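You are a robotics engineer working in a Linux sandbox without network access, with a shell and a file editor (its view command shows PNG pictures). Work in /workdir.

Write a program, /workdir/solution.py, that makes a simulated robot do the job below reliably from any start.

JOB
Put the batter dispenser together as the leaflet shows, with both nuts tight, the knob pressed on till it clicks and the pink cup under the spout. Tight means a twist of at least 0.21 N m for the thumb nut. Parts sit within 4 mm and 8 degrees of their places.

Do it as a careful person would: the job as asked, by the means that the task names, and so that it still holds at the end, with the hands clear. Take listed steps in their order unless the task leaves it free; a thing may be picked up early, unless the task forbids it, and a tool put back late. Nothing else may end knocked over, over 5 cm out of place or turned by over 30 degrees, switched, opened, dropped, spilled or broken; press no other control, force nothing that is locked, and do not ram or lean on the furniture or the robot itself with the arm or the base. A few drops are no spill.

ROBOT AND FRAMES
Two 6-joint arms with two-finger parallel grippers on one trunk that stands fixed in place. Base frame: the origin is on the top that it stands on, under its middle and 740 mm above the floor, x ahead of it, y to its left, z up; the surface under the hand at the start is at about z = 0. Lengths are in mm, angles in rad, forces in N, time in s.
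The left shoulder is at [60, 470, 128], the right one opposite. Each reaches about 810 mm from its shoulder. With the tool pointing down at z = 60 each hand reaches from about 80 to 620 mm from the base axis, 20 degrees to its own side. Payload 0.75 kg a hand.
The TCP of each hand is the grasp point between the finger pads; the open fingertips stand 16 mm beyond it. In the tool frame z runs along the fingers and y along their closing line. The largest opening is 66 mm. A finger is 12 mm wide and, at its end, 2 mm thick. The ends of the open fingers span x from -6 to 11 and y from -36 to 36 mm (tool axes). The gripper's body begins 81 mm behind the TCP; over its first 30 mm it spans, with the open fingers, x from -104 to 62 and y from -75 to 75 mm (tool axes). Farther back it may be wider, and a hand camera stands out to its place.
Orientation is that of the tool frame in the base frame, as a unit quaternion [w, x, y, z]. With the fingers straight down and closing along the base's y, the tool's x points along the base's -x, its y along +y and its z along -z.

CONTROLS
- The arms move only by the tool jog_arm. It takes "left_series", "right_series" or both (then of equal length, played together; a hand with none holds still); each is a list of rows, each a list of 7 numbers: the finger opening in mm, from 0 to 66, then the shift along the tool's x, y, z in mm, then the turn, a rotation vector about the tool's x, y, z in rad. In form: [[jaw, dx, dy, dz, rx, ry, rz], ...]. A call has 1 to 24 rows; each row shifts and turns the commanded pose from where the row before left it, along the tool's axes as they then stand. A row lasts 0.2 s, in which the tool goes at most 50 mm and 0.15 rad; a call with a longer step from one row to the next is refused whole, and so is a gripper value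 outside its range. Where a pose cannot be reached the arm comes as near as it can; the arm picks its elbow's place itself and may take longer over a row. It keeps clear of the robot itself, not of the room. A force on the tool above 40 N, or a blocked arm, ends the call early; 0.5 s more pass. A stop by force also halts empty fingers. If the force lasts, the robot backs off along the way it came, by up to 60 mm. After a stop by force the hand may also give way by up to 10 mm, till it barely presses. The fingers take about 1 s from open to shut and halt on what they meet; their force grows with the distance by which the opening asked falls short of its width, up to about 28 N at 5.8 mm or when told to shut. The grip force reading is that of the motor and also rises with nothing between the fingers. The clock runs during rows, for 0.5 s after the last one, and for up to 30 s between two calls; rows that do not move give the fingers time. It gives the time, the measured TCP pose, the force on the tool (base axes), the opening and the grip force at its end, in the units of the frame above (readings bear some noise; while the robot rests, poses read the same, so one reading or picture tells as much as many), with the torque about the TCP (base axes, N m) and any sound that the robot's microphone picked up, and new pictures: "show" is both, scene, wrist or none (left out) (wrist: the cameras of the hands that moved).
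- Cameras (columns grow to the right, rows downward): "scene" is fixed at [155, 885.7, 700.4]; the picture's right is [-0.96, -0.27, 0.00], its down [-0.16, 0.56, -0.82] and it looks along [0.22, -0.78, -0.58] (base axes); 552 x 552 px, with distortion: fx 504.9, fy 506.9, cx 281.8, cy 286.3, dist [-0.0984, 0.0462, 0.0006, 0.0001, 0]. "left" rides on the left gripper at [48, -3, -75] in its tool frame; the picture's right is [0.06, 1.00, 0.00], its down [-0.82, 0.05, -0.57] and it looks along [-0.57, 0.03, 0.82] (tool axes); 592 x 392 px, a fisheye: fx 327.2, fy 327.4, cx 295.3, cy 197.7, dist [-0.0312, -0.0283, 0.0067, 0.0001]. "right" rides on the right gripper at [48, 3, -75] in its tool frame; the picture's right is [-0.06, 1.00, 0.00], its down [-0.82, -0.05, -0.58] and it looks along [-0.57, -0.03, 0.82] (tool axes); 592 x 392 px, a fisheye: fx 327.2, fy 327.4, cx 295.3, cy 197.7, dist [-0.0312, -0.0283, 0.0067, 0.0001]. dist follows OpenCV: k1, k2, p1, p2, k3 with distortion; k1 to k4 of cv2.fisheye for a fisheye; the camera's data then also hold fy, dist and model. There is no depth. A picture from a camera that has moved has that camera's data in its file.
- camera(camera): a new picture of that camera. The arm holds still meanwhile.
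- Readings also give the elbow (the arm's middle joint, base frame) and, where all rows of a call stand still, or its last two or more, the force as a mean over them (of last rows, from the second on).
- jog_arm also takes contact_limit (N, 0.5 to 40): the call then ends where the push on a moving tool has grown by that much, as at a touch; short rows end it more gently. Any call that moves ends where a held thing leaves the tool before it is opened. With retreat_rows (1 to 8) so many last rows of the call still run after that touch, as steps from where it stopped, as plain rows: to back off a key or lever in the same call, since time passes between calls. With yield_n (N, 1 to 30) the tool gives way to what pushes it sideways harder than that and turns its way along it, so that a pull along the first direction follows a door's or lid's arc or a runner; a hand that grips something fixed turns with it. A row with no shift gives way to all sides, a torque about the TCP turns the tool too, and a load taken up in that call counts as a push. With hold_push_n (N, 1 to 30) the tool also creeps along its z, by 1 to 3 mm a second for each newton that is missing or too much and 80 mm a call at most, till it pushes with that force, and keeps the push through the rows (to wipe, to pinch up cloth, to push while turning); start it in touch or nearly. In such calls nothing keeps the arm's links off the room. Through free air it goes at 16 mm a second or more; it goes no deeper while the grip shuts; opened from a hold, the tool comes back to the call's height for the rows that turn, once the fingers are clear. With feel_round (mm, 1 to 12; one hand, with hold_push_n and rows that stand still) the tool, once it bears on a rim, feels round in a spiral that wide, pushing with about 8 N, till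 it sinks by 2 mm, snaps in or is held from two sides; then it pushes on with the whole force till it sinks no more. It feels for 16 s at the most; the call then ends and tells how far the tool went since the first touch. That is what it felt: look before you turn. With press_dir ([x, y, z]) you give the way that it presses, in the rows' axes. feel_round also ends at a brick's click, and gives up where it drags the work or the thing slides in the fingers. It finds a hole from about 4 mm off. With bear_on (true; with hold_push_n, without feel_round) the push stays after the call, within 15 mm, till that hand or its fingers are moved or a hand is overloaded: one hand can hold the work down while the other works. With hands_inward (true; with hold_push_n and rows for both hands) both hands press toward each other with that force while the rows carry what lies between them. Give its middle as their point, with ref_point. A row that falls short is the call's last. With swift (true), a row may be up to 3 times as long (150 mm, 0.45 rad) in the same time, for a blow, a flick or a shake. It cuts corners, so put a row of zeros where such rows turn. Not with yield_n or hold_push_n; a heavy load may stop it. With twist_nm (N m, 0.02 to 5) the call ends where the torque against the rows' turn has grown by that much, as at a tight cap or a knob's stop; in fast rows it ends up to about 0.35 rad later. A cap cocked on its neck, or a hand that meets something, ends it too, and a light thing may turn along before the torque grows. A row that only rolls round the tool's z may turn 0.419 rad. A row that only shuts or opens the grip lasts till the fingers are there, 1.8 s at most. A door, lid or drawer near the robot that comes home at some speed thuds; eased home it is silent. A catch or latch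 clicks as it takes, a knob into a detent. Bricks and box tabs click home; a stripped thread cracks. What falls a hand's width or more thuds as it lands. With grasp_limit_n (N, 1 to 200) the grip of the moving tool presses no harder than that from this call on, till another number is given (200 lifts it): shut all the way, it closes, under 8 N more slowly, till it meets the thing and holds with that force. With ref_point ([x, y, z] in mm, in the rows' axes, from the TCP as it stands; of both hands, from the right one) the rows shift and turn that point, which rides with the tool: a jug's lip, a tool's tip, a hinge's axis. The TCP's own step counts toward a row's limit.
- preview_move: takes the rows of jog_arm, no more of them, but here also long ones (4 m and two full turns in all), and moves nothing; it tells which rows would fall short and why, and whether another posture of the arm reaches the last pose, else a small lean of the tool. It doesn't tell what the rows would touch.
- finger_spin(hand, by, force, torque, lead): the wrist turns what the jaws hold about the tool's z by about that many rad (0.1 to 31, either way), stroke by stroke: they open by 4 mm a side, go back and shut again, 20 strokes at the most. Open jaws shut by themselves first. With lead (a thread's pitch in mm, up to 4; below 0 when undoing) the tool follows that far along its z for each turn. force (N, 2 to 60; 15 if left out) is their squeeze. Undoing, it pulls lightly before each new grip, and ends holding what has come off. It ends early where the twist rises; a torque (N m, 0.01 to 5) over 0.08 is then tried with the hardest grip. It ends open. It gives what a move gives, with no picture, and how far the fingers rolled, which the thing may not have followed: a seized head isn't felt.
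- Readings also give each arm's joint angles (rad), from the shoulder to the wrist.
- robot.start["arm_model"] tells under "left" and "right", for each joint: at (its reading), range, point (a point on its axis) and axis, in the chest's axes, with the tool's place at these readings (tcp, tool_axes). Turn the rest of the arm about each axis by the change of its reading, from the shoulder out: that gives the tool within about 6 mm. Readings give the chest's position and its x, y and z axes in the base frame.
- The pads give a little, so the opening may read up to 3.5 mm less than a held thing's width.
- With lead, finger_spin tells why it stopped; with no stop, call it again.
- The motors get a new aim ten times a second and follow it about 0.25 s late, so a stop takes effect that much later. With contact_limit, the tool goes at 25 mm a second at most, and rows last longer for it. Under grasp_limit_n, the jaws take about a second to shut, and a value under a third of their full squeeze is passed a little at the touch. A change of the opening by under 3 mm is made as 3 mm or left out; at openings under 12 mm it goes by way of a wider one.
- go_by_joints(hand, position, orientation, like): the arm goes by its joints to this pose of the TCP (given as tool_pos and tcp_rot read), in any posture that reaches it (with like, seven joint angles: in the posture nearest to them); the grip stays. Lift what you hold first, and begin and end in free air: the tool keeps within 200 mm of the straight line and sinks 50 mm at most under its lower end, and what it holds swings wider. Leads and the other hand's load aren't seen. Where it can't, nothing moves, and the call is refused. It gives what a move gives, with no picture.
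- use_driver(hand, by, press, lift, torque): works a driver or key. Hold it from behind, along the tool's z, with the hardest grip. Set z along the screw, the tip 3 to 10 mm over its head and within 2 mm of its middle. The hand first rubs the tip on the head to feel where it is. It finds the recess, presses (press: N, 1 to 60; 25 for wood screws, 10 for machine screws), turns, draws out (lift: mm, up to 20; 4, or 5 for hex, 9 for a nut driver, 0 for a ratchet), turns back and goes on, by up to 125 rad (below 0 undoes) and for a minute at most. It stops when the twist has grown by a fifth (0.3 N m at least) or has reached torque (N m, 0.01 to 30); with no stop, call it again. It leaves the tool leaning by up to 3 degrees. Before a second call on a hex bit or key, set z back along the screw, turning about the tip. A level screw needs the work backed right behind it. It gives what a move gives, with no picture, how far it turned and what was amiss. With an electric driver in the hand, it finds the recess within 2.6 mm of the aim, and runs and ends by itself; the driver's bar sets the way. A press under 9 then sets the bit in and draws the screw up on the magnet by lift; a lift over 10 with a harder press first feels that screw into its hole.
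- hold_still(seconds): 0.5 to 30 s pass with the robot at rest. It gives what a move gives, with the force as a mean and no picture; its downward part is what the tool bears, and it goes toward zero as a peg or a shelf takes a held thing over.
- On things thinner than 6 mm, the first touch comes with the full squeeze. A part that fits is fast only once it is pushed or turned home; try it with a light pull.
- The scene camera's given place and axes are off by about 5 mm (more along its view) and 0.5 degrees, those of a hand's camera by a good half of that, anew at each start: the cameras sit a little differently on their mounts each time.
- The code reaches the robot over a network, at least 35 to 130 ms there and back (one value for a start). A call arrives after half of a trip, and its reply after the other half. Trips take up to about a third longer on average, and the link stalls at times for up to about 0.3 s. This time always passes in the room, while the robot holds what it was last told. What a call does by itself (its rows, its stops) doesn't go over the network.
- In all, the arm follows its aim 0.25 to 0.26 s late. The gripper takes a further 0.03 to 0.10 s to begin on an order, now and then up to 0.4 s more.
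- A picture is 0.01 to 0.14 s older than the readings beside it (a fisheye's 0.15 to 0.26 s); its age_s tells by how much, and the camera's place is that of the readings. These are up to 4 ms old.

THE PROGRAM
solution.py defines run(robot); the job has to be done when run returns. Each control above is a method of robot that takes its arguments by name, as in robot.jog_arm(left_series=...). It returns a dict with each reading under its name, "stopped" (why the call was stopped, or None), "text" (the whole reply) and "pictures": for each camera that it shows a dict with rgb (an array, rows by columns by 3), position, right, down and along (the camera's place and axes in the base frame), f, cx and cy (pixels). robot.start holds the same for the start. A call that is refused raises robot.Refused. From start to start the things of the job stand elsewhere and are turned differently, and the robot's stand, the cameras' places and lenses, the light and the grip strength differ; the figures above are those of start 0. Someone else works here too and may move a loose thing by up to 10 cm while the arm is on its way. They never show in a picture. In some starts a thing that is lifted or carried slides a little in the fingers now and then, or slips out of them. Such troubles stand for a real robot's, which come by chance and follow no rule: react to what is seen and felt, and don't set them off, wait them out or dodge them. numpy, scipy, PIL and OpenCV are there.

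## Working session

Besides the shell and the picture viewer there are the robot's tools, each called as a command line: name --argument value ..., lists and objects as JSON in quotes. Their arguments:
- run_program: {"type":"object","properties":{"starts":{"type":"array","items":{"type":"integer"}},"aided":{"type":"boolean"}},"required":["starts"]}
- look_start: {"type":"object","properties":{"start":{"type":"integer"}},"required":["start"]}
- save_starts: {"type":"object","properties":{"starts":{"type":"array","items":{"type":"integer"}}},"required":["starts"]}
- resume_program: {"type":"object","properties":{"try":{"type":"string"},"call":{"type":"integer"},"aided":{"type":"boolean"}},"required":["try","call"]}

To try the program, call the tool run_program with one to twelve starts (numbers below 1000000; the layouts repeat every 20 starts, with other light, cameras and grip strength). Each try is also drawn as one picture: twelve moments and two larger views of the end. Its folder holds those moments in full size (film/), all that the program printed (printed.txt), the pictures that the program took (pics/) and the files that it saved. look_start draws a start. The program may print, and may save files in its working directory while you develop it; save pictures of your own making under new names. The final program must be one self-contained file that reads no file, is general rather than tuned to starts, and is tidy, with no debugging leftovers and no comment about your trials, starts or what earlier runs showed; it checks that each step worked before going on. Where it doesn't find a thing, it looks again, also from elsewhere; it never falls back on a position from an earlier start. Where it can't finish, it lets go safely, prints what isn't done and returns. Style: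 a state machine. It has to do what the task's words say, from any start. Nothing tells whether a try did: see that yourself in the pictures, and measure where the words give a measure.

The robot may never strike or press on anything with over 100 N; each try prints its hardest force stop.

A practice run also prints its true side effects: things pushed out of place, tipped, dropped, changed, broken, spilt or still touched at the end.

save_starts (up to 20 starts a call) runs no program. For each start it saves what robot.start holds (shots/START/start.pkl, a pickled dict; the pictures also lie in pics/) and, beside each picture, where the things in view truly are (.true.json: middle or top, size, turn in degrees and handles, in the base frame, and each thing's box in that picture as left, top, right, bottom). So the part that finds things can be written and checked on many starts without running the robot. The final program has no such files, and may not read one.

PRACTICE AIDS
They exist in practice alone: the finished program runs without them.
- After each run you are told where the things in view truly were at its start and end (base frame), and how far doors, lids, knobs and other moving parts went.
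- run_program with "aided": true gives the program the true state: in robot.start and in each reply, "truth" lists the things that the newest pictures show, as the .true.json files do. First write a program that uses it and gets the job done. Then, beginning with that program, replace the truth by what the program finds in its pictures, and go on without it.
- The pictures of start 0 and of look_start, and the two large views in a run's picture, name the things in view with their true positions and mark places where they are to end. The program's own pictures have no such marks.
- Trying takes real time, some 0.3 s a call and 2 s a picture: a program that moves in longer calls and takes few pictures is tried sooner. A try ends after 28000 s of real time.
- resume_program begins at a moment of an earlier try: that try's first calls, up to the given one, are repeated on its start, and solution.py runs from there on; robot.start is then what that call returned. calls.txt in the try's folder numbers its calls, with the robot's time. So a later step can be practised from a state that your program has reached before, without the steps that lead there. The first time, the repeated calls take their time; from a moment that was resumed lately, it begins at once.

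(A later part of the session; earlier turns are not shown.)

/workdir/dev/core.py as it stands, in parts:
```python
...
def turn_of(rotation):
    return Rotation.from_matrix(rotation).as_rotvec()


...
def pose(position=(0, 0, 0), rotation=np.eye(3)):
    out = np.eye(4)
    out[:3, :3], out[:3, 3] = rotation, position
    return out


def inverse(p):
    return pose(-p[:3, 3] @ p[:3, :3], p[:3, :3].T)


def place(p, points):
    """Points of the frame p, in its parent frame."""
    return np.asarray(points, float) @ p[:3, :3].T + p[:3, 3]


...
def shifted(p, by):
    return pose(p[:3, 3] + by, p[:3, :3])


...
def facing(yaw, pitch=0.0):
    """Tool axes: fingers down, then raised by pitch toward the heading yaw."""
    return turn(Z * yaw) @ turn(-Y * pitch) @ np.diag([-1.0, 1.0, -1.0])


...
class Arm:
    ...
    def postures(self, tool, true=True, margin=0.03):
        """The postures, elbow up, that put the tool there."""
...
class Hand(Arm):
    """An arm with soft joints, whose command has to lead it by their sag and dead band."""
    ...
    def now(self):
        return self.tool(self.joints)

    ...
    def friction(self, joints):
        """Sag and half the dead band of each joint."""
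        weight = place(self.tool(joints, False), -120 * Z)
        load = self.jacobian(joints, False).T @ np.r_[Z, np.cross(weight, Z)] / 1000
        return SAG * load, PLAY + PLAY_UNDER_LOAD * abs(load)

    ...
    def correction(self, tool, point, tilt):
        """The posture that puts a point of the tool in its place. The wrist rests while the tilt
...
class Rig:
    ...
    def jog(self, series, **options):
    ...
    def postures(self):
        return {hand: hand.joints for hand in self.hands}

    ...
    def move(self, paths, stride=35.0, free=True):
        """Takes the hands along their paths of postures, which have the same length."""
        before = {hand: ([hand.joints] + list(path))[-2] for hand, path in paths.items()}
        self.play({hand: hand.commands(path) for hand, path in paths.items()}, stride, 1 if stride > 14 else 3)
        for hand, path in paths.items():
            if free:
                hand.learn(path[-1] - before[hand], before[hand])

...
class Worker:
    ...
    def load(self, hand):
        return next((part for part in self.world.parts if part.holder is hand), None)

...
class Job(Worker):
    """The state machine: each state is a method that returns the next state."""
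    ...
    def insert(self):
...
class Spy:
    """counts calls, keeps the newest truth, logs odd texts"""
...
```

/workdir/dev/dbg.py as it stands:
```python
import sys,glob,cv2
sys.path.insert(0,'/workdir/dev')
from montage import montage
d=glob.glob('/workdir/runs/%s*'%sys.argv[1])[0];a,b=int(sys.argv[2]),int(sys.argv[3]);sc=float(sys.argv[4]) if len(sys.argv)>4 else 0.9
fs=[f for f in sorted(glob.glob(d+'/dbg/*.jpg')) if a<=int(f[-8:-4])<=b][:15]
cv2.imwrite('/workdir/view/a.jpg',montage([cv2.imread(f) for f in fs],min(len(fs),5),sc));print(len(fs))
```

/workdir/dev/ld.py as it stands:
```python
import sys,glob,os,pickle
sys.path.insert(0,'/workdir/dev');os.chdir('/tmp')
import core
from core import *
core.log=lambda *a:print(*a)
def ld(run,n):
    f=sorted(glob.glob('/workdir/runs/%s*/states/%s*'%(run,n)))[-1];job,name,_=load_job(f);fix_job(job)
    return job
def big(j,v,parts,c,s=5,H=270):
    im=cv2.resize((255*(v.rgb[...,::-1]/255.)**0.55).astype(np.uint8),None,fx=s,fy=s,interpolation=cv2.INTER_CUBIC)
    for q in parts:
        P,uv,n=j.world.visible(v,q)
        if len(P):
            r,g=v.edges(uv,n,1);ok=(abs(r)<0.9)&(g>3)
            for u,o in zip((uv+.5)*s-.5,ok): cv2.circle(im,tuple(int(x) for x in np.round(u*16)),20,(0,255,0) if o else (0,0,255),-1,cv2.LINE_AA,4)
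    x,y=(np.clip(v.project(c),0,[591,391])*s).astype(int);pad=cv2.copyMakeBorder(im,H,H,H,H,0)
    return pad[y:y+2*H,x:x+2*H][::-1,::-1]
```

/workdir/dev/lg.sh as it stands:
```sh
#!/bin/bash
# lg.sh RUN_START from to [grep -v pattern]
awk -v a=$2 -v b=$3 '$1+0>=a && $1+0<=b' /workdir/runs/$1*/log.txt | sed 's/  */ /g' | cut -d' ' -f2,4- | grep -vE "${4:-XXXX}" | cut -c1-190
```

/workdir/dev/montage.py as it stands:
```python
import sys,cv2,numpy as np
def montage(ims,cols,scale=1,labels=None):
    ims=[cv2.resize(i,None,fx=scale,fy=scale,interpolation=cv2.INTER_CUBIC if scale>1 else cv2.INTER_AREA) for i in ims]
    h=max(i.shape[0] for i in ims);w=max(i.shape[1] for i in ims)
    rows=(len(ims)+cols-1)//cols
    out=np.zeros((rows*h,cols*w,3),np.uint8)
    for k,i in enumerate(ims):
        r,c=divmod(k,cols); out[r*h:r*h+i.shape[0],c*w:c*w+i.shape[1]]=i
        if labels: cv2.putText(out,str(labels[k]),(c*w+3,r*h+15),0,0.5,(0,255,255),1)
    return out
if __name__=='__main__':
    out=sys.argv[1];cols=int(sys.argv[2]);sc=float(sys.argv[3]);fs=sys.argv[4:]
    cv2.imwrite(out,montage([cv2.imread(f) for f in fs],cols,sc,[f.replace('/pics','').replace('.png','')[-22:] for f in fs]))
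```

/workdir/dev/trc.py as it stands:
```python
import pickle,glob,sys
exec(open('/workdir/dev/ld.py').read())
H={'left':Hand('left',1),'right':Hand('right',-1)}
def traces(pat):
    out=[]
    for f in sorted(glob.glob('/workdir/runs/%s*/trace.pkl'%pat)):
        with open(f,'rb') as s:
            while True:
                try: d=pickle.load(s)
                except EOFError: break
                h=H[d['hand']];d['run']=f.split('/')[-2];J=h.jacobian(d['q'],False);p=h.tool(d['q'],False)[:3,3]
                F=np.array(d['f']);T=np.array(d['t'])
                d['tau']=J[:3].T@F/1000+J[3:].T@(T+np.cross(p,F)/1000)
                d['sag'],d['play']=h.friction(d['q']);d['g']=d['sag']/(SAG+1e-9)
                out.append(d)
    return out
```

```bash
cd /workdir; cat > /tmp/a.py <<'E'
exec(open('/workdir/dev/trc.py').read())
D=traces('027_start51');np.set_printoptions(precision=0)
for d in D:
    if d['hand']=='left':
        print('%3d %2d'%(d['n'],d['stride']),' | '.join('%5.0f %5.0f %4.0f %4.0f'%((d['c']-d['c0'])[i]*1e3,(d['q']-d['q0'])[i]*1e3,(d['c']-d['q']-d['sag'])[i]*1e3,d['tau'][i]*10) for i in (0,1,2,4)),d['load'] or '')
E
OMP_NUM_THREADS=1 python3 /tmp/a.py
```

```text
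  1 35  -516  -526   11    1 |  -664  -663    9   -1 |   424   433   -4  -13 |    16     5   12   -9 
  3 35   132   126   17   -2 |  -131  -134    9    1 |   216   206    4   -7 |   134   138    5   -6 
  5 35   753   778   -8   -1 |   559   529   46    7 |  -476  -446  -24   17 |   -84   -84    3    9 
  7 35  -342  -342   -7    0 |   456   467   40    9 |  -628  -638  -14   20 |   181   178    7   14 
  9 35  -182  -185   -4    1 |  -566  -529   -5    3 |   732   702   18  -12 |  -188  -177   -5   -9 
 11 35  -239  -241    0   -2 |   313   279   32    6 |  -362  -336   -9   19 |    68    55    9   11 
 13 35  -324  -334   11    3 |    79    78   33    7 |  -114  -105  -16   19 |    34    31   11   12 
 15 35   218   215   15    1 |  -694  -678    7   -1 |   622   601    6  -14 |  -145  -130   -5   -7 
 31 35   929   950   -2   -1 |    63    55   30   -6 |   318   304   15   -6 |  -574  -565   -9    1 
 38 35  -949  -973   22    3 |   -63   -44    5    5 |  -310  -299   -3    6 |   569   562    0   -1 
 53 35   924   948   -1   -4 |   227   207   34  -10 |   583   587   -1  -11 | -1125 -1127    3   -2 
 79 35  -146  -148    0   -4 |   225   221   33    3 |  -206  -208   -5   17 |   635   638   -0    9 
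 81 35 -1129 -1129    1    1 |  -292  -261   -0    1 |   159   152    3  -15 |   -57   -57    1  -10 
 84 35   597   598    1    2 |   389   365   31    4 |  -257  -255   -3   17 |  -103  -100   -2    9 
 86 12     5     5    4   -1 |    38    32   36    0 |    -2     0   -4   11 |     0    -4    1    8 
 87 12    -9    -4   -1    2 |   -38    -0   -2    0 |    31    16   12  -15 |   -32   -24   -6   -9 
 88 15     4    -0    3    0 |    46    10   34   -8 |    24    28    7   -5 |   -47   -45   -8    1 
 90 12     3     1    6   -1 |    29    26   37    0 |   -21    -4   -9   15 |     0    -8   -1    9 
 91 15     1     4    4   -2 |     6     7   35   -6 |    38    21    8   -4 |   -54   -49   -6    2 
 92 12    -5    -2    0    3 |    15    16   35   -8 |     0     2    6   -9 |     0    -3   -3   -1 
 93 12    -3    -3    0    0 |   -30    -0    5    3 |     1     3    4  -10 |    -0    -4    1   -7 
 94 12     4    -0    5   -1 |    -4    -1    2    6 |    -0     0    3    2 |    -0    -0    1   -1 
 95 12     2     0    6   -2 |    -3    -0    0   10 |    -8    -1   -3    7 |    -0     1   -1   -0 
 96 35     0     5    1   -2 |     0    -1    1   -3 |     0    -1   -3   -8 |     0    -0   -1   -3 
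 97 15    -0    -0    1   -3 |   -72   -65   -5   13 |   -59   -51  -10    9 |   131   120   10   -2 yoke
 99 35   604   607   -1   -3 |   488   451   38    8 | -1227 -1226  -10   12 |   755   761    3    9 yoke
103 12     0     0   -4    2 |    30    35   31   12 |    -6   -16    2   19 |     0     3   -0   14 yoke
104 12    -3    -0   -7    7 |   -71   -22  -18   -2 |    76    60   17  -21 |   -53   -42  -11  -21 yoke
105 12    -2    -1   -8   -3 |    -9   -12  -15   14 |   -16    -3    5    4 |    -0    -2   -9   -4 yoke
108 12    -2    -6   -4   -0 |    45    -0   30    4 |    15    21   -1    3 |     0   -12    3    0 yoke
109 12     9     5   -0   -1 |   -49    -9  -10   -2 |    15    14    1  -22 |   -28   -24   -1  -21 yoke
110 12     1     3   -3   -2 |    36    -1   27   -2 |     1     2    0   -5 |    16     7    8   -5 yoke
111 12    -5    -3   -5    2 |     1     0   28    3 |     2    -5    7    9 |     0     8    0    8 yoke
112 12    -0    -1   -4   -2 |     5     2   31    0 |     0     1    7    4 |     0     0    0    5 yoke
113 12     0    -0   -3   -3 |     4    13   23   11 |   -19   -30   17   22 |     0    14  -14   17 yoke
114 12     0     0   -3   -1 |     0     1   22   -3 |    23    35    6  -10 |     0   -12   -2   -8 yoke
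115 12     0     1   -4    1 |   -43    -6  -15   18 |   -21   -19    4    9 |    -0     4   -7   -1 yoke
116 12     4     1   -1    0 |     0    -3  -12    1 |    16    12    8  -17 |     0    -6   -0  -19 yoke
117 10     0     3   -4   -4 |    36    -0   25   -2 |     2     9    1   -3 |     0    -4    3   -1 yoke
118 10    -3    -0   -7   -2 |     7     1   31   -1 |    -7    -0   -5    1 |     0     0    3    4 yoke
119 10    -2    -3   -5    2 |     7     4   34   13 |    -2    -2   -6   23 |     0     1    3   16 yoke
120 10     0    -1   -5   -1 |     5     1   38   -6 |     0    -2   -4    8 |     0     2    1   11 yoke
123 15    -0     0   -5    1 |    38    46   29   13 |  -151  -157    2   24 |   120   122   -1   19 yoke
127 35     5     3   -3   -0 |   -68   -25  -16   -6 |    83    74   17  -23 |   -67   -60  -10  -22 yoke
131 12    -4    -1   -6    1 |    41    -1   26   -6 |     8     5   20   -3 |     0    -4   -7   -0 yoke
132 12     0    -1   -6    4 |     3     1   28   -7 |     8    19    9   -8 |     0    -2   -5   -4 yoke
133 12     4     3   -4   -6 |   -61   -21  -12    6 |    32    32    9   -8 |   -40   -40   -5  -13 yoke
134 12    -4     0   -9   -3 |    -3    -1  -14   -4 |     4     2   11  -21 |     0    -2   -3  -19 yoke
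135 12    -3    -2   -9    1 |    -3    -7  -10   -4 |     5    15    1  -21 |     0    -6    4  -19 yoke
138 12    -1    -3   -7    2 |    42    10   22   14 |     2   -10   14   25 |     0    10   -7   17 yoke
139 12     6     2   -3   -3 |     3     1   23   -1 |     0    -1   16    0 |     0    -1   -7    2 yoke
140 12     0    -0   -3   -2 |     1     0   24   -7 |     1     4   13   -4 |     0    -2   -5    0 yoke
141 12     1     0   -2   -3 |   -49    -2  -22   -1 |    21     8   25  -20 |   -18    -7  -16  -20 yoke
142 12     0    -0   -2   -1 |    -2    -2  -23    3 |    -0     2   24  -14 |    -0    -1  -16  -16 yoke
143 12     0    -0   -1   -7 |    -1   -12  -11   -5 |   -18     2    4  -21 |    -0   -14   -2  -19 yoke
144 12     1     1   -0   -1 |    39    -0   28   -9 |    25    32   -2  -11 |     0    -8    6   -5 yoke
145 12     1     5   -4    2 |   -37    -1   -8   10 |   -22   -36   12   -0 |    -0    15   -9   -6 yoke
146 12    -5    -5   -4    6 |    42     1   33   -3 |    20    20   12   -1 |     0    -7   -1    0 yoke
147 12     3     0   -1   -1 |     3     5   31   16 |   -14    -5    3   26 |    -0     3   -4   17 yoke
148 10     0     1   -2    1 |     5     3   32   -2 |    11     9    5    5 |     0    -2   -2    5 yoke
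149 10     0     0   -1    1 |     7     7   33   -3 |    -5    -0    0    3 |     0     2   -4    6 yoke
150 10     0     0   -1    0 |     9    17   25   -0 |    16     1   15   14 |     0     1   -5   14 yoke
151 10     0    -0   -1   -3 |     5     1   29   -2 |     0     9    7    3 |     0    -7    1    3 yoke
152 10    -5    -1   -5    5 |   -79   -44   -6  -17 |    92    90    8  -21 |   -95   -84  -10   -9 yoke
153 10     0    -1   -5   10 |    36    -2   32  -38 |     5     7    6  -25 |     0    -7   -3   -2 yoke
156 35     0    -5   -0   -0 |     0    -0   32    2 |     0     2    4    4 |     0    -2   -1    3 
157 10     1     3   -3   -3 |    50    53   29   11 |  -241  -241    5   21 |   189   192   -4   17 
```

```bash
cd /workdir; cat > solution.py <<'E'
import sys;sys.path.insert(0,'/workdir/dev')
from core import *
def run(robot):
    job=Job(Spy(robot));rig=job.rig;h=rig.left;rng=np.random.default_rng(1);out=[]
    rig.move({rig.right:[rig.right.home]})
    for k,tool in enumerate((pose((290,0,260),facing(-1.0,0)),pose((300,20,300),facing(-1.0,0.7)),pose((220,120,250),facing(-1.0,0)))):
        q=min(h.postures(tool),key=discomfort);rig.move({h:[q]})
        for i in range(45):
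            stride=(12,4,1.5)[i%3] if i>2 else 4
            goal=shifted(h.tool(q),rng.normal(0,1.6,3));want=h.correction(goal,20*Z,1)
            q0,c0=h.joints,h.command
            rig.move({h:[want]},stride)
            out.append(dict(k=k,stride=stride,q0=q0,c0=c0,want=want,q=h.joints,c=h.command,err=place(h.now(),20*Z)-place(h.tool(want),20*Z)))
    pickle.dump(out,open('exp.pkl','wb'))
E
```

```text
(no output)
```

run_program --starts '[50,51]' --aided true

```text
start 50: the program crashed; ended at 3 s after 1 calls; force stops 0; side effects: none; picture: runs/028_start50/film.png
truly, at the start (base frame, mm): dispenser stand middle [241.0, 48.0, 103.0], turned -96.0 degrees; small pink cup middle [406.0, -175.0, 27.0], turned 171.0 degrees; funnel yoke middle [351.0, 313.0, 28.0], turned 0.0 degrees; batter funnel middle [589.0, 4.0, 36.0], turned -98.0 degrees; valve rod middle [466.0, -157.0, 105.0], turned -90.0 degrees; valve spring middle [346.0, 50.0, 26.0], turned -52.0 degrees; funnel lid middle [473.0, -318.0, 27.0], turned -75.0 degrees; thumb nut middle [197.0, 216.0, 14.0], turned 69.0 degrees; thumb nut middle [404.0, 126.0, 21.0], turned 124.0 degrees; valve knob middle [459.0, 196.0, 25.0], turned -115.0 degrees; dispenser board middle [366.0, 28.0, 20.0], turned -90.0 degrees; dispenser leaflet middle [642.0, 323.0, 133.0], turned -90.0 degrees
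truly, at the end (base frame, mm): dispenser stand middle [241.0, 48.0, 103.0], turned -96.0 degrees; small pink cup middle [406.0, -175.0, 27.0], turned 171.0 degrees; funnel yoke middle [351.0, 313.0, 28.0], turned 0.0 degrees; batter funnel middle [589.0, 4.0, 36.0], turned -98.0 degrees; valve rod middle [466.0, -157.0, 105.0], turned -90.0 degrees; valve spring middle [346.0, 50.0, 26.0], turned -52.0 degrees; funnel lid middle [473.0, -318.0, 27.0], turned -75.0 degrees; thumb nut middle [197.0, 216.0, 14.0], turned 69.0 degrees; thumb nut middle [404.0, 126.0, 21.0], turned 124.0 degrees; valve knob middle [459.0, 196.0, 25.0], turned -115.0 degrees; dispenser board middle [366.0, 28.0, 20.0], turned -90.0 degrees; steamer cloth middle [472.0, -535.0, 27.0], its own corners [[395.0, -482.0, 3.0], [361.0, -587.0, 2.0], [506.0, -607.0, 0.0], [500.0, -397.0, 47.0]], 25% lying open; dispenser leaflet middle [642.0, 323.0, 133.0], turned -90.0 degrees
Traceback (most recent call last):
  File "solution.py", line 7, in run
    q=min(h.postures(tool),key=discomfort);rig.move({h:[q]})
ValueError: min() iterable argument is empty

start 51: the program crashed; ended at 3 s after 1 calls; force stops 0; side effects: none; picture: runs/028_start51/film.png
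truly, at the start (base frame, mm): dispenser stand middle [283.0, -18.0, 103.0], turned -102.0 degrees; small pink cup middle [210.0, -192.0, 27.0], turned 66.0 degrees; funnel yoke middle [351.0, 313.0, 28.0], turned 0.0 degrees; batter funnel middle [417.0, -310.0, 80.0], turned -23.0 degrees; valve rod middle [466.0, -157.0, 105.0], turned -90.0 degrees; valve spring middle [541.0, 25.0, 7.0], turned -91.0 degrees; funnel lid middle [215.0, -322.0, 27.0], turned -14.0 degrees; thumb nut middle [179.0, 180.0, 9.0], turned -87.0 degrees; thumb nut middle [443.0, 93.0, 21.0], turned 144.0 degrees; valve knob middle [301.0, 208.0, 25.0], turned 144.0 degrees; dispenser board middle [366.0, 28.0, 20.0], turned -90.0 degrees; dispenser leaflet middle [643.0, 325.0, 133.0], turned -91.0 degrees
truly, at the end (base frame, mm): dispenser stand middle [283.0, -18.0, 103.0], turned -102.0 degrees; small pink cup middle [210.0, -192.0, 27.0], turned 66.0 degrees; funnel yoke middle [351.0, 313.0, 28.0], turned 0.0 degrees; batter funnel middle [417.0, -310.0, 80.0], turned -23.0 degrees; valve rod middle [466.0, -157.0, 105.0], turned -90.0 degrees; valve spring middle [541.0, 25.0, 7.0], turned -91.0 degrees; funnel lid middle [215.0, -322.0, 27.0], turned -14.0 degrees; thumb nut middle [179.0, 180.0, 9.0], turned -87.0 degrees; thumb nut middle [443.0, 93.0, 21.0], turned 144.0 degrees; valve knob middle [301.0, 208.0, 25.0], turned 144.0 degrees; dispenser board middle [366.0, 28.0, 20.0], turned -90.0 degrees; steamer cloth middle [472.0, -535.0, 27.0], its own corners [[395.0, -482.0, 3.0], [361.0, -587.0, 2.0], [506.0, -607.0, 0.0], [500.0, -397.0, 47.0]], 25% lying open; dispenser leaflet middle [643.0, 325.0, 133.0], turned -91.0 degrees
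Traceback (most recent call last):
  File "solution.py", line 7, in run
    q=min(h.postures(tool),key=discomfort);rig.move({h:[q]})
ValueError: min() iterable argument is empty
```

```bash
cd /workdir; sed -i 's/pose((290,0,260),facing(-1.0,0))/pose((290,70,230),facing(-1.0,0))/; s/pose((220,120,250),facing(-1.0,0))/pose((200,160,235),facing(-1.0,0))/' solution.py; cd /tmp; python3 -c "
exec(open('/workdir/dev/ld.py').read())
h=Hand('left',1)
for t in (pose((290,70,230),facing(-1.0,0)),pose((300,20,300),facing(-1.0,0.7)),pose((200,160,235),facing(-1.0,0))): print(h.postures(t))"
```

```text
[array([1. , 0.4, 1.1, 0. , 1.7, 0. ])]
[array([ 1.1,  0.1,  1.4, -0.1,  1. ,  0.1])]
[array([ 1.1, -0.1,  1.6,  0. ,  1.6,  0.1])]
```

run_program --starts '[50,51]' --aided true

```text
start 50: the program ran to its end; ended at 312 s after 139 calls; force stops 0; side effects: none; picture: runs/029_start50/film.png
truly, at the start (base frame, mm): dispenser stand middle [241.0, 48.0, 103.0], turned -96.0 degrees; small pink cup middle [406.0, -175.0, 27.0], turned 171.0 degrees; funnel yoke middle [351.0, 313.0, 28.0], turned 0.0 degrees; batter funnel middle [589.0, 4.0, 36.0], turned -98.0 degrees; valve rod middle [466.0, -157.0, 105.0], turned -90.0 degrees; valve spring middle [346.0, 50.0, 26.0], turned -52.0 degrees; funnel lid middle [473.0, -318.0, 27.0], turned -75.0 degrees; thumb nut middle [197.0, 216.0, 14.0], turned 69.0 degrees; thumb nut middle [404.0, 126.0, 21.0], turned 124.0 degrees; valve knob middle [459.0, 196.0, 25.0], turned -115.0 degrees; dispenser board middle [366.0, 28.0, 20.0], turned -90.0 degrees; dispenser leaflet middle [642.0, 323.0, 133.0], turned -90.0 degrees
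truly, at the end (base frame, mm): dispenser stand middle [241.0, 48.0, 103.0], turned -96.0 degrees; small pink cup middle [406.0, -175.0, 27.0], turned 171.0 degrees; funnel yoke middle [351.0, 313.0, 28.0], turned 0.0 degrees; batter funnel middle [589.0, 4.0, 36.0], turned -98.0 degrees; valve rod middle [466.0, -157.0, 105.0], turned -90.0 degrees; valve spring middle [346.0, 50.0, 26.0], turned -52.0 degrees; funnel lid middle [473.0, -318.0, 27.0], turned -75.0 degrees; thumb nut middle [197.0, 216.0, 14.0], turned 69.0 degrees; thumb nut middle [404.0, 126.0, 21.0], turned 124.0 degrees; valve knob middle [459.0, 196.0, 25.0], turned -115.0 degrees; dispenser board middle [366.0, 28.0, 20.0], turned -90.0 degrees; steamer cloth middle [472.0, -535.0, 27.0], its own corners [[395.0, -482.0, 3.0], [361.0, -587.0, 2.0], [506.0, -607.0, 0.0], [500.0, -397.0, 47.0]], 25% lying open

start 51: the program ran to its end; ended at 309 s after 139 calls; force stops 0; side effects: none; picture: runs/029_start51/film.png
truly, at the start (base frame, mm): dispenser stand middle [283.0, -18.0, 103.0], turned -102.0 degrees; small pink cup middle [210.0, -192.0, 27.0], turned 66.0 degrees; funnel yoke middle [351.0, 313.0, 28.0], turned 0.0 degrees; batter funnel middle [417.0, -310.0, 80.0], turned -23.0 degrees; valve rod middle [466.0, -157.0, 105.0], turned -90.0 degrees; valve spring middle [541.0, 25.0, 7.0], turned -91.0 degrees; funnel lid middle [215.0, -322.0, 27.0], turned -14.0 degrees; thumb nut middle [179.0, 180.0, 9.0], turned -87.0 degrees; thumb nut middle [443.0, 93.0, 21.0], turned 144.0 degrees; valve knob middle [301.0, 208.0, 25.0], turned 144.0 degrees; dispenser board middle [366.0, 28.0, 20.0], turned -90.0 degrees; dispenser leaflet middle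 [643.0, 325.0, 133.0], turned -91.0 degrees
truly, at the end (base frame, mm): dispenser stand middle [283.0, -18.0, 103.0], turned -102.0 degrees; small pink cup middle [210.0, -192.0, 27.0], turned 66.0 degrees; funnel yoke middle [351.0, 313.0, 28.0], turned 0.0 degrees; batter funnel middle [417.0, -310.0, 80.0], turned -23.0 degrees; valve rod middle [466.0, -157.0, 105.0], turned -90.0 degrees; valve spring middle [541.0, 25.0, 7.0], turned -91.0 degrees; funnel lid middle [215.0, -322.0, 27.0], turned -14.0 degrees; thumb nut middle [179.0, 180.0, 9.0], turned -87.0 degrees; thumb nut middle [443.0, 93.0, 21.0], turned 144.0 degrees; valve knob middle [301.0, 208.0, 25.0], turned 144.0 degrees; dispenser board middle [366.0, 28.0, 20.0], turned -90.0 degrees; steamer cloth middle [472.0, -535.0, 27.0], its own corners [[395.0, -482.0, 3.0], [361.0, -587.0, 2.0], [506.0, -607.0, 0.0], [500.0, -397.0, 47.0]], 25% lying open
```

```bash
cd /workdir; cat > /tmp/a.py <<'E'
exec(open('/workdir/dev/trc.py').read())
h=H['left']
for s in (50,51):
    D=pickle.load(open('/workdir/runs/029_start%d/exp.pkl'%s,'rb'))
    for st in (12,4,1.5):
        S=[d for d in D if d['stride']==st];E=np.array([d['err'] for d in S]);J=np.array([d['q']-d['want'] for d in S])*1e3
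        print(s,st,'xy rms %.2f z rms %.2f'%(np.sqrt((E[:,:2]**2).sum(1).mean()),E[:,2].std()),'joint err',np.sqrt((J**2).mean(0)))
        for i in range(3):
            sg=np.array([np.sign(d['want'][i]-d['q0'][i]) for d in S]);mv=np.array([(d['q']-d['q0'])[i] for d in S])*1e3;sl=np.array([(d['c']-d['q']-h.friction(d['q'])[0])[i] for d in S])*1e3
            a,b=sl[(sg>0)&(mv>1.5)],sl[(sg<0)&(mv<-1.5)]
            print('     j%d  +: %.1f±%.1f (%d)  -: %.1f±%.1f (%d) overshoot %.1f'%(i,a.mean(),a.std(),len(a),b.mean(),b.std(),len(b),(J[:,i]*sg).mean()))
np.set_printoptions(precision=0)
for d in D[3:33]: print(d['stride'],' | '.join('%4.0f %4.0f %4.0f %4.0f'%((d['want']-d['q0'])[i]*1e3,(d['c']-d['c0'])[i]*1e3,(d['q']-d['q0'])[i]*1e3,(d['c']-d['q']-h.friction(d['q'])[0])[i]*1e3) for i in (0,1,2,4)))
E
OMP_NUM_THREADS=1 python3 /tmp/a.py
```

```text
50 12 xy rms 1.08 z rms 1.52 joint err [2.4 3.  4.1 3.  2.4 2.3]
     j0  +: 0.1±2.5 (15)  -: -2.7±2.5 (18) overshoot 0.5
     j1  +: 24.1±2.4 (14)  -: -8.1±2.5 (9) overshoot -1.0
     j2  +: 29.2±6.4 (15)  -: 20.5±3.8 (17) overshoot 1.6
50 4 xy rms 1.13 z rms 1.43 joint err [2.6 2.9 4.6 2.5 2.7 3.2]
     j0  +: -1.3±1.9 (22)  -: -4.3±2.3 (18) overshoot 0.6
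     j1  +: 24.9±3.6 (17)  -: -8.2±3.2 (16) overshoot -1.5
     j2  +: 24.9±7.8 (27)  -: 18.5±5.3 (17) overshoot 2.0
50 1.5 xy rms 1.12 z rms 1.65 joint err [2.2 2.9 6.2 3.7 3.1 3.6]
     j0  +: 0.4±2.7 (17)  -: -3.6±1.6 (14) overshoot -0.3
     j1  +: 22.6±1.7 (10)  -: -9.3±3.3 (17) overshoot -1.0
     j2  +: 28.8±7.3 (16)  -: 18.9±5.7 (17) overshoot 2.8
51 12 xy rms 1.04 z rms 1.63 joint err [2.  3.2 4.3 1.5 2.7 2.2]
     j0  +: -0.1±1.8 (14)  -: -3.6±2.0 (16) overshoot -0.2
     j1  +: 25.9±2.4 (8)  -: -8.2±4.6 (9) overshoot -1.4
     j2  +: 10.5±4.2 (17)  -: -0.3±4.8 (16) overshoot 0.4
51 4 xy rms 1.07 z rms 2.02 joint err [1.9 3.8 4.8 2.5 3.5 3.1]
     j0  +: -0.0±1.6 (12)  -: -4.2±1.5 (22) overshoot -0.1
     j1  +: 28.1±3.5 (15)  -: -7.4±2.4 (12) overshoot -2.0
     j2  +: 8.3±4.9 (22)  -: -0.1±4.8 (18) overshoot 2.1
51 1.5 xy rms 0.98 z rms 2.22 joint err [1.8 3.8 5.4 1.7 4.  3.5]
     j0  +: 0.1±1.8 (16)  -: -4.5±1.0 (9) overshoot -0.3
     j1  +: 26.1±4.1 (8)  -: -9.8±2.3 (12) overshoot -2.3
     j2  +: 9.8±3.2 (22)  -: 0.9±3.2 (16) overshoot 2.4
12   -1   -1   -0   -2 |    3    3    1   30 |   -9   -9   -3   -6 |    0   -0   -4    3
4    3    7    4    1 |    0    0    1   29 |    2   17    2    9 |    0    0    0    3
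1.5   -6   -8   -4   -4 |    1    1    2   28 |   -3  -14   -5   -0 |    0   -0    4   -1
12    3    8    2    2 |    0    0    1   27 |    0    0   -3    3 |    0    0    0   -1
4   -4   -8    0   -6 |  -10  -41   -8   -5 |    9   16   13    6 |    0   -0   -2    1
1.5   10   17   12   -1 |    7   40    3   31 |  -11  -22  -14   -3 |    0   -0   -3    5
12  -13  -16  -10   -7 |   -2  -36   -0   -4 |   10   22    1   18 |    0    0    6   -2
4   -7   -7   -9   -5 |   14   46    7   34 |  -13  -32   -8   -6 |    0    0   -6    5
1.5   -1   -1   -0   -6 |   -7  -41    2   -9 |   11   23    9    9 |    0    0   -0    5
12   11   15   11   -2 |   -4   -4   -1  -12 |   -2  -14   -5    1 |    0   -0    4    1
4   -2   -6   -3   -4 |    0    0   -2  -10 |    0    0   -4    5 |    0    0   -1    1
1.5    0    0   -0   -4 |   -0   -0   -4   -7 |    7   12    5   11 |    0    0    0    1
12   -1   -2   -0   -6 |    0    0   -0   -6 |    7    7   10    9 |    0    0   -2    3
4   -4   -4   -5   -5 |   -4   -4   -2   -8 |    2    2    3    8 |    0   -0   -0    3
1.5    5    9    5   -1 |   -2   -2   -2   -9 |    5    5    2   10 |    0    0    5   -2
12   -2   -5   -0   -6 |   10   45    9   28 |  -22  -34  -27    3 |    0   -0   -2   -1
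4    2    6    1   -1 |    2    2    1   30 |   10   21   15   10 |    0    0   -3    2
1.5   -2   -6   -2   -5 |   -4  -38   -1   -8 |    8    8    6   12 |    0    0    1    2
12    4    7    1    1 |   -7   -7   -3  -12 |    4    4    2   14 |    0   -0    3   -2
4   -3   -9   -0   -7 |    2   38   -0   27 |    0    0   -1   14 |    0    0   -1   -1
1.5   -3   -3   -5   -6 |   -4  -36   -0   -8 |    2    2    9    7 |    0   -0   -4    3
12    5    9    4   -1 |   -8   -7   -0  -16 |   -4  -14  -15    8 |    0   -0    4   -1
4   -2   -6   -2   -5 |    8   48    2   30 |   -3   -3    1    5 |    0    0   -5    3
1.5    3    6   -0    1 |   -5  -40   -0   -9 |    0   -0    2    3 |    0   -0   -3    6
12    4    4    9   -3 |    4   38   -1   29 |   -4   -4    5   -6 |    0    0   -3   10
4  -10  -13  -13   -4 |   -6  -40   -1  -10 |    5   31   11   13 |    0   -0    5    5
1.5    6    9    6   -0 |   -6   -6   -3  -13 |  -10  -21  -13    5 |    0   -0    6   -1
12   -4   -7   -2   -5 |    5   41   -0   29 |   -7   -7   -0   -1 |    0   -0   -7    6
4    1    5    0   -0 |    1    1    0   29 |   11   29   20    8 |    0    0   -3    8
1.5    2    2    1    1 |    1    1    4   26 |  -14  -25  -19    3 |    0   -0    7    1
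```

```bash
cd /workdir; cat > /tmp/a.py <<'E'
exec(open('/workdir/dev/trc.py').read())
h=H['left'];np.set_printoptions(precision=2)
for i in range(5):
    X_,Y_=[],[]
    for s in (50,51):
        D=pickle.load(open('/workdir/runs/029_start%d/exp.pkl'%s,'rb'))
        for k in range(3):
            S=[d for d in D if d['k']==k];sl=lambda d,a='':((d['c'+a]-d['q'+a]-h.friction(d['q'+a])[0])*1e3)
            m=np.mean([sl(d) for d in S],0)
            for d in S[1:]:
                dc=(d['c']-d['c0'])*1e3;dq=(d['q']-d['q0'])*1e3;pre=(sl(d,'0')-m)[i]+dc[i]
                X_.append([pre,(sl(d,'0')-m)[i],dc[i],*[dq[j]*(j!=i) for j in range(5)]]);Y_.append((sl(d)-m)[i])
    X_=np.array(X_);Y_=np.array(Y_)
    best=min((np.std(Y_-np.clip(X_[:,0],-p,p)),p) for p in np.arange(0,25,.5));p=best[1]
    A=np.c_[np.clip(X_[:,0],-p,p),X_[:,1:]];c=np.linalg.lstsq(A,Y_,rcond=None)[0]
    print(i,'sd %.1f deadband model %.1f play %.1f'%(Y_.std(),*best),'regress',c,'%.1f'%np.std(Y_-A@c))
D=pickle.load(open('/workdir/runs/029_start51/exp.pkl','rb'));np.set_printoptions(precision=0)
S=[d for d in D if d['k']==1]
for sg in(1,-1): print(sorted([(int(d['q'][2]*1e3)%1000,int((d['c']-d['q'])[2]*1e3)) for d in S if sg*(d['c']-d['c0'])[2]>0.004]))
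S=[d for d in pickle.load(open('/workdir/runs/029_start50/exp.pkl','rb'))]
print(np.array([(d['c']-d['q'])[2]*1e3 for d in S]))
E
OMP_NUM_THREADS=1 python3 /tmp/a.py
```

```text
0 sd 2.8 deadband model 1.9 play 2.0 regress [ 0.74  0.21  0.1   0.   -0.01  0.01  0.31  0.01] 1.7
1 sd 17.0 deadband model 2.6 play 18.0 regress [ 0.58  0.34  0.35  0.01  0.    0.09 -0.01 -0.11] 2.1
2 sd 6.4 deadband model 4.2 play 5.5 regress [0.39 0.48 0.28 0.12 0.26 0.   0.15 0.77] 3.0
3 sd 2.4 deadband model 2.2 play 2.0 regress [  0.54   0.18 365.06   0.07   0.05  -0.     0.    -0.09] 2.1
4 sd 3.0 deadband model 2.6 play 2.0 regress [  0.31   0.45 -13.31   0.02   0.15   0.16  -0.14   0.  ] 2.3
[(390, 8), (390, 11), (392, 6), (394, 9), (395, -1), (395, 4), (396, 1), (397, 2), (399, -1), (400, 4), (403, 0), (403, 7), (404, 0), (405, 0), (406, 2), (407, 6), (409, -7), (410, -3), (411, -4), (412, -3), (414, 2)]
[(380, 1), (384, -16), (385, -3), (387, -7), (389, -12), (389, -2), (391, -3), (392, -10), (392, -7), (393, -10), (394, -1), (395, -16), (395, -11), (399, -9), (405, -8)]
[ 3.  9. -5.  5.  1. -5.  6. 11.  9. 16.  5. 13.  9.  7.  5. 14. 11. 12.  9. 15.  9.  9.  8. 14. 22. 12. 18. 19. 23. 20. 27. 21. 18. 20. 26. 10. 11. 18. 18. 13. 20. 19. 18. 14. 14. 20. 12. 21. 16.
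 11. 14. 28. 24. 14. 13. 22. 17. 17. 20. 13. 13. 25. 25. 12. 16. 27. 14. 14. 33. 18. 27. 27. 15. 16. 26. 18. 28. 19. 19. 18. 34. 27. 11. 17. 28. 28. 30. 17. 32. 31. 22. 16. 31. 24. 14. 16. 26. 14.
 28. 29. 15. 15. 18. 22. 29. 16. 26. 15. 16. 26. 25. 27. 20. 16. 27. 22. 26. 24. 14. 24. 13. 13. 13. 25. 24. 14. 15. 15. 27. 25. 14. 15. 26. 13. 22.]
```

```bash
cd /workdir; cat > solution.py <<'E'
import sys;sys.path.insert(0,'/workdir/dev')
from core import *
def run(robot):
    job=Job(Spy(robot));rig=job.rig;h=rig.left
    q=min(h.postures(pose((290,110,240),facing(-1.0,0))),key=discomfort);rig.move({rig.right:[rig.right.home]});rig.move({h:[q]})
    for col,size,n in((1,0.04,8),(1,-0.14,3),(5,0.0004,5),(5,-0.0014,2),(6,0.0004,5),(6,-0.004,1),(2,0.004,8)):
        a=h.tool(h.joints,False)
        for _ in range(n):
            r=[66,0,0,0,0,0,0];r[col]=size;rig.jog({h:[r]*24})
        d=inverse(a)@h.tool(h.joints,False);print(col,'asked %.1f'%(size*24*n*(1e3 if col>3 else 1)),d[:3,3],turn_of(d[:3,:3])*1e3)
    q0=h.joints;out=[]
    for i in range(24):
        rig.jog({h:[[66,3,0,0,0,0,0],[66,0,0,0,0,0,0],[66,0,0,0,0,0,0],[66,-3,0,0,0,0,0],[66,0,0,0,0,0,0]]});out.append((h.joints-q0)*1e3)
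    print(np.round(np.array(out).T).astype(int))
    q0=h.joints;out=[]
    for i in range(8):
        rig.jog({h:[[66,0,0,0,0,0,0]]*5});out.append((h.joints-q0)*1e3)
    print(np.round(np.array(out).T).astype(int))
E
```

```text
(no output)
```

run_program --starts '[50]' --aided true

```text
start 50: the program ran to its end; ended at 228 s after 66 calls; force stops 0; side effects: none; picture: runs/030_start50/film.png
truly, at the start (base frame, mm): dispenser stand middle [241.0, 48.0, 103.0], turned -96.0 degrees; small pink cup middle [406.0, -175.0, 27.0], turned 171.0 degrees; funnel yoke middle [351.0, 313.0, 28.0], turned 0.0 degrees; batter funnel middle [589.0, 4.0, 36.0], turned -98.0 degrees; valve rod middle [466.0, -157.0, 105.0], turned -90.0 degrees; valve spring middle [346.0, 50.0, 26.0], turned -52.0 degrees; funnel lid middle [473.0, -318.0, 27.0], turned -75.0 degrees; thumb nut middle [197.0, 216.0, 14.0], turned 69.0 degrees; thumb nut middle [404.0, 126.0, 21.0], turned 124.0 degrees; valve knob middle [459.0, 196.0, 25.0], turned -115.0 degrees; dispenser board middle [366.0, 28.0, 20.0], turned -90.0 degrees; dispenser leaflet middle [642.0, 323.0, 133.0], turned -90.0 degrees
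truly, at the end (base frame, mm): dispenser stand middle [241.0, 48.0, 103.0], turned -96.0 degrees; small pink cup middle [406.0, -175.0, 27.0], turned 171.0 degrees; funnel yoke middle [351.0, 313.0, 28.0], turned 0.0 degrees; batter funnel middle [589.0, 4.0, 36.0], turned -98.0 degrees; valve rod middle [466.0, -157.0, 105.0], turned -90.0 degrees; valve spring middle [346.0, 50.0, 26.0], turned -52.0 degrees; funnel lid middle [473.0, -318.0, 27.0], turned -75.0 degrees; thumb nut middle [197.0, 216.0, 14.0], turned 69.0 degrees; thumb nut middle [404.0, 126.0, 21.0], turned 124.0 degrees; valve knob middle [459.0, 196.0, 25.0], turned -115.0 degrees; dispenser board middle [366.0, 28.0, 20.0], turned -90.0 degrees; steamer cloth middle [472.0, -535.0, 27.0], its own corners [[395.0, -482.0, 3.0], [361.0, -587.0, 2.0], [506.0, -607.0, 0.0], [500.0, -397.0, 47.0]], 25% lying open; dispenser leaflet middle [642.0, 323.0, 133.0], turned -90.0 degrees
1 asked 7.7 [ 2.2 -0.8 -4.7] [  0.2 -12.2   3.9]
1 asked -10.1 [-5.1 -0.3 -6.7] [ -0.1 -16.5  -1.1]
5 asked 48.0 [-0.3 -0.2 -0.4] [ 0.1 37.1  0.4]
5 asked -67.2 [-4.8  0.6 12.4] [ -2.  -31.7   1.4]
6 asked 48.0 [ 1.9 -0.8 -3.9] [ -0.2 -10.8  38.8]
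6 asked -96.0 [-0.1  0.3 -0.5] [  0.4  -2.7 -86.8]
2 asked 0.8 [ 0.7 -0.3 -2.4] [-1.5 -7.9  1.6]
[[ 0  0  0  1  1  1  1  1  1  1  0  0  0  0  0  0  0  0  0  0  0  0  0  0]
 [ 0 -2 -1 -1 -2 -2 -2 -3 -3 -3 -4 -4 -4 -4 -4 -5 -5 -5 -5 -5 -5 -6 -6 -5]
 [ 8 13  5  4 10  7  8  9  9  9  9  7 13 11  6  6 15  9  9  7  8  6  2  6]
 [ 0  0  0  0  0  0  0 -1 -1 -1 -1  0  0  0  0  0  0  0  0  0  0  0  0  0]
 [-2 -4 -2 -2 -2 -4 -3 -4 -3 -3 -3 -3 -3 -3 -2 -2 -3 -3 -3 -1 -2 -3 -1 -1]
 [ 0  0  0  3  3  3  3  3  3  3  3  3  3  3  3  3  3  3  3  3  3  3  3  3]]
[[ 0  0  0  0  0  0  0  0]
 [ 0  0  0 -1  0  0  0  0]
 [-1 -2 -3 -3 -4 -6 -6 -6]
 [ 0  0  0  0  0  0  0  0]
 [ 0  0  0  0  0  1  1  1]
 [ 0  0  0  0  0  0  0  0]]
```

```bash
cd /workdir; dev/lg.sh 025_start43 478 500 'bonus' | cut -c1-150; python3 dev/dbg.py 025_start43 484 493 0.8; grep -A3 "STATE press" runs/024*/log.txt | cut -c1-250 | head
```

```text
478 STATE stroke the second nut tight
479 stroke 5.6 twist 0.01 height 4.4 [0.1 0.9 0.5]
479 STATE regrip the second nut tight
484 follow stand 5 0.53 364 [46. 84. 70. 92. 15. 59.]
484 nut [-0. 0. 4.4] [0. 0. 0.] deg hand [-1. -0.3 -0.4] [-0.3 -0.2 -0. ] deg stand [288.6 20.9 12.1]
487 STATE stroke the second nut tight
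488 stroke 5.6 twist 0.03 height 3.3 [0. 1.7 0.5]
488 STATE regrip the second nut tight
493 follow stand 5 0.6 368 [54. 85. 60. 73. 16. 45.]
493 TROUBLE the nut is not seen on its stud
493 STATE recover the second nut tight
495 STATE survey the second nut tight
4
 567  252 STATE press the knob pressed on
 568  258    press 15 0.8, 0.5] | right_mean force: [-0.02, 0.3, 0.5] | right_ft_torque: [-0.06, 0.02, -0.02] | right_opening: 65.8 | right_grip_force: 0.1 | right_joint angles: [1.464, -0.213, 0.0, 1.733, -0.59, 1.103, 0.901] | right_elbow: [58.9, -
 569  263   <jog_arm> None heard: snap
 569  263    press 22 right_mean force: [0.0, 0.21, 0.35] | right_ft_torque: [0.0, 0.03, -0.02] | right_opening: 65.8 | right_grip_force: 0.0 | right_joint angles: [1.464, -0.213, 0.0, 1.735, -0.59, 1.103, 0.901] | right_elbow: [58.9, -475.1, 433.9] 
```

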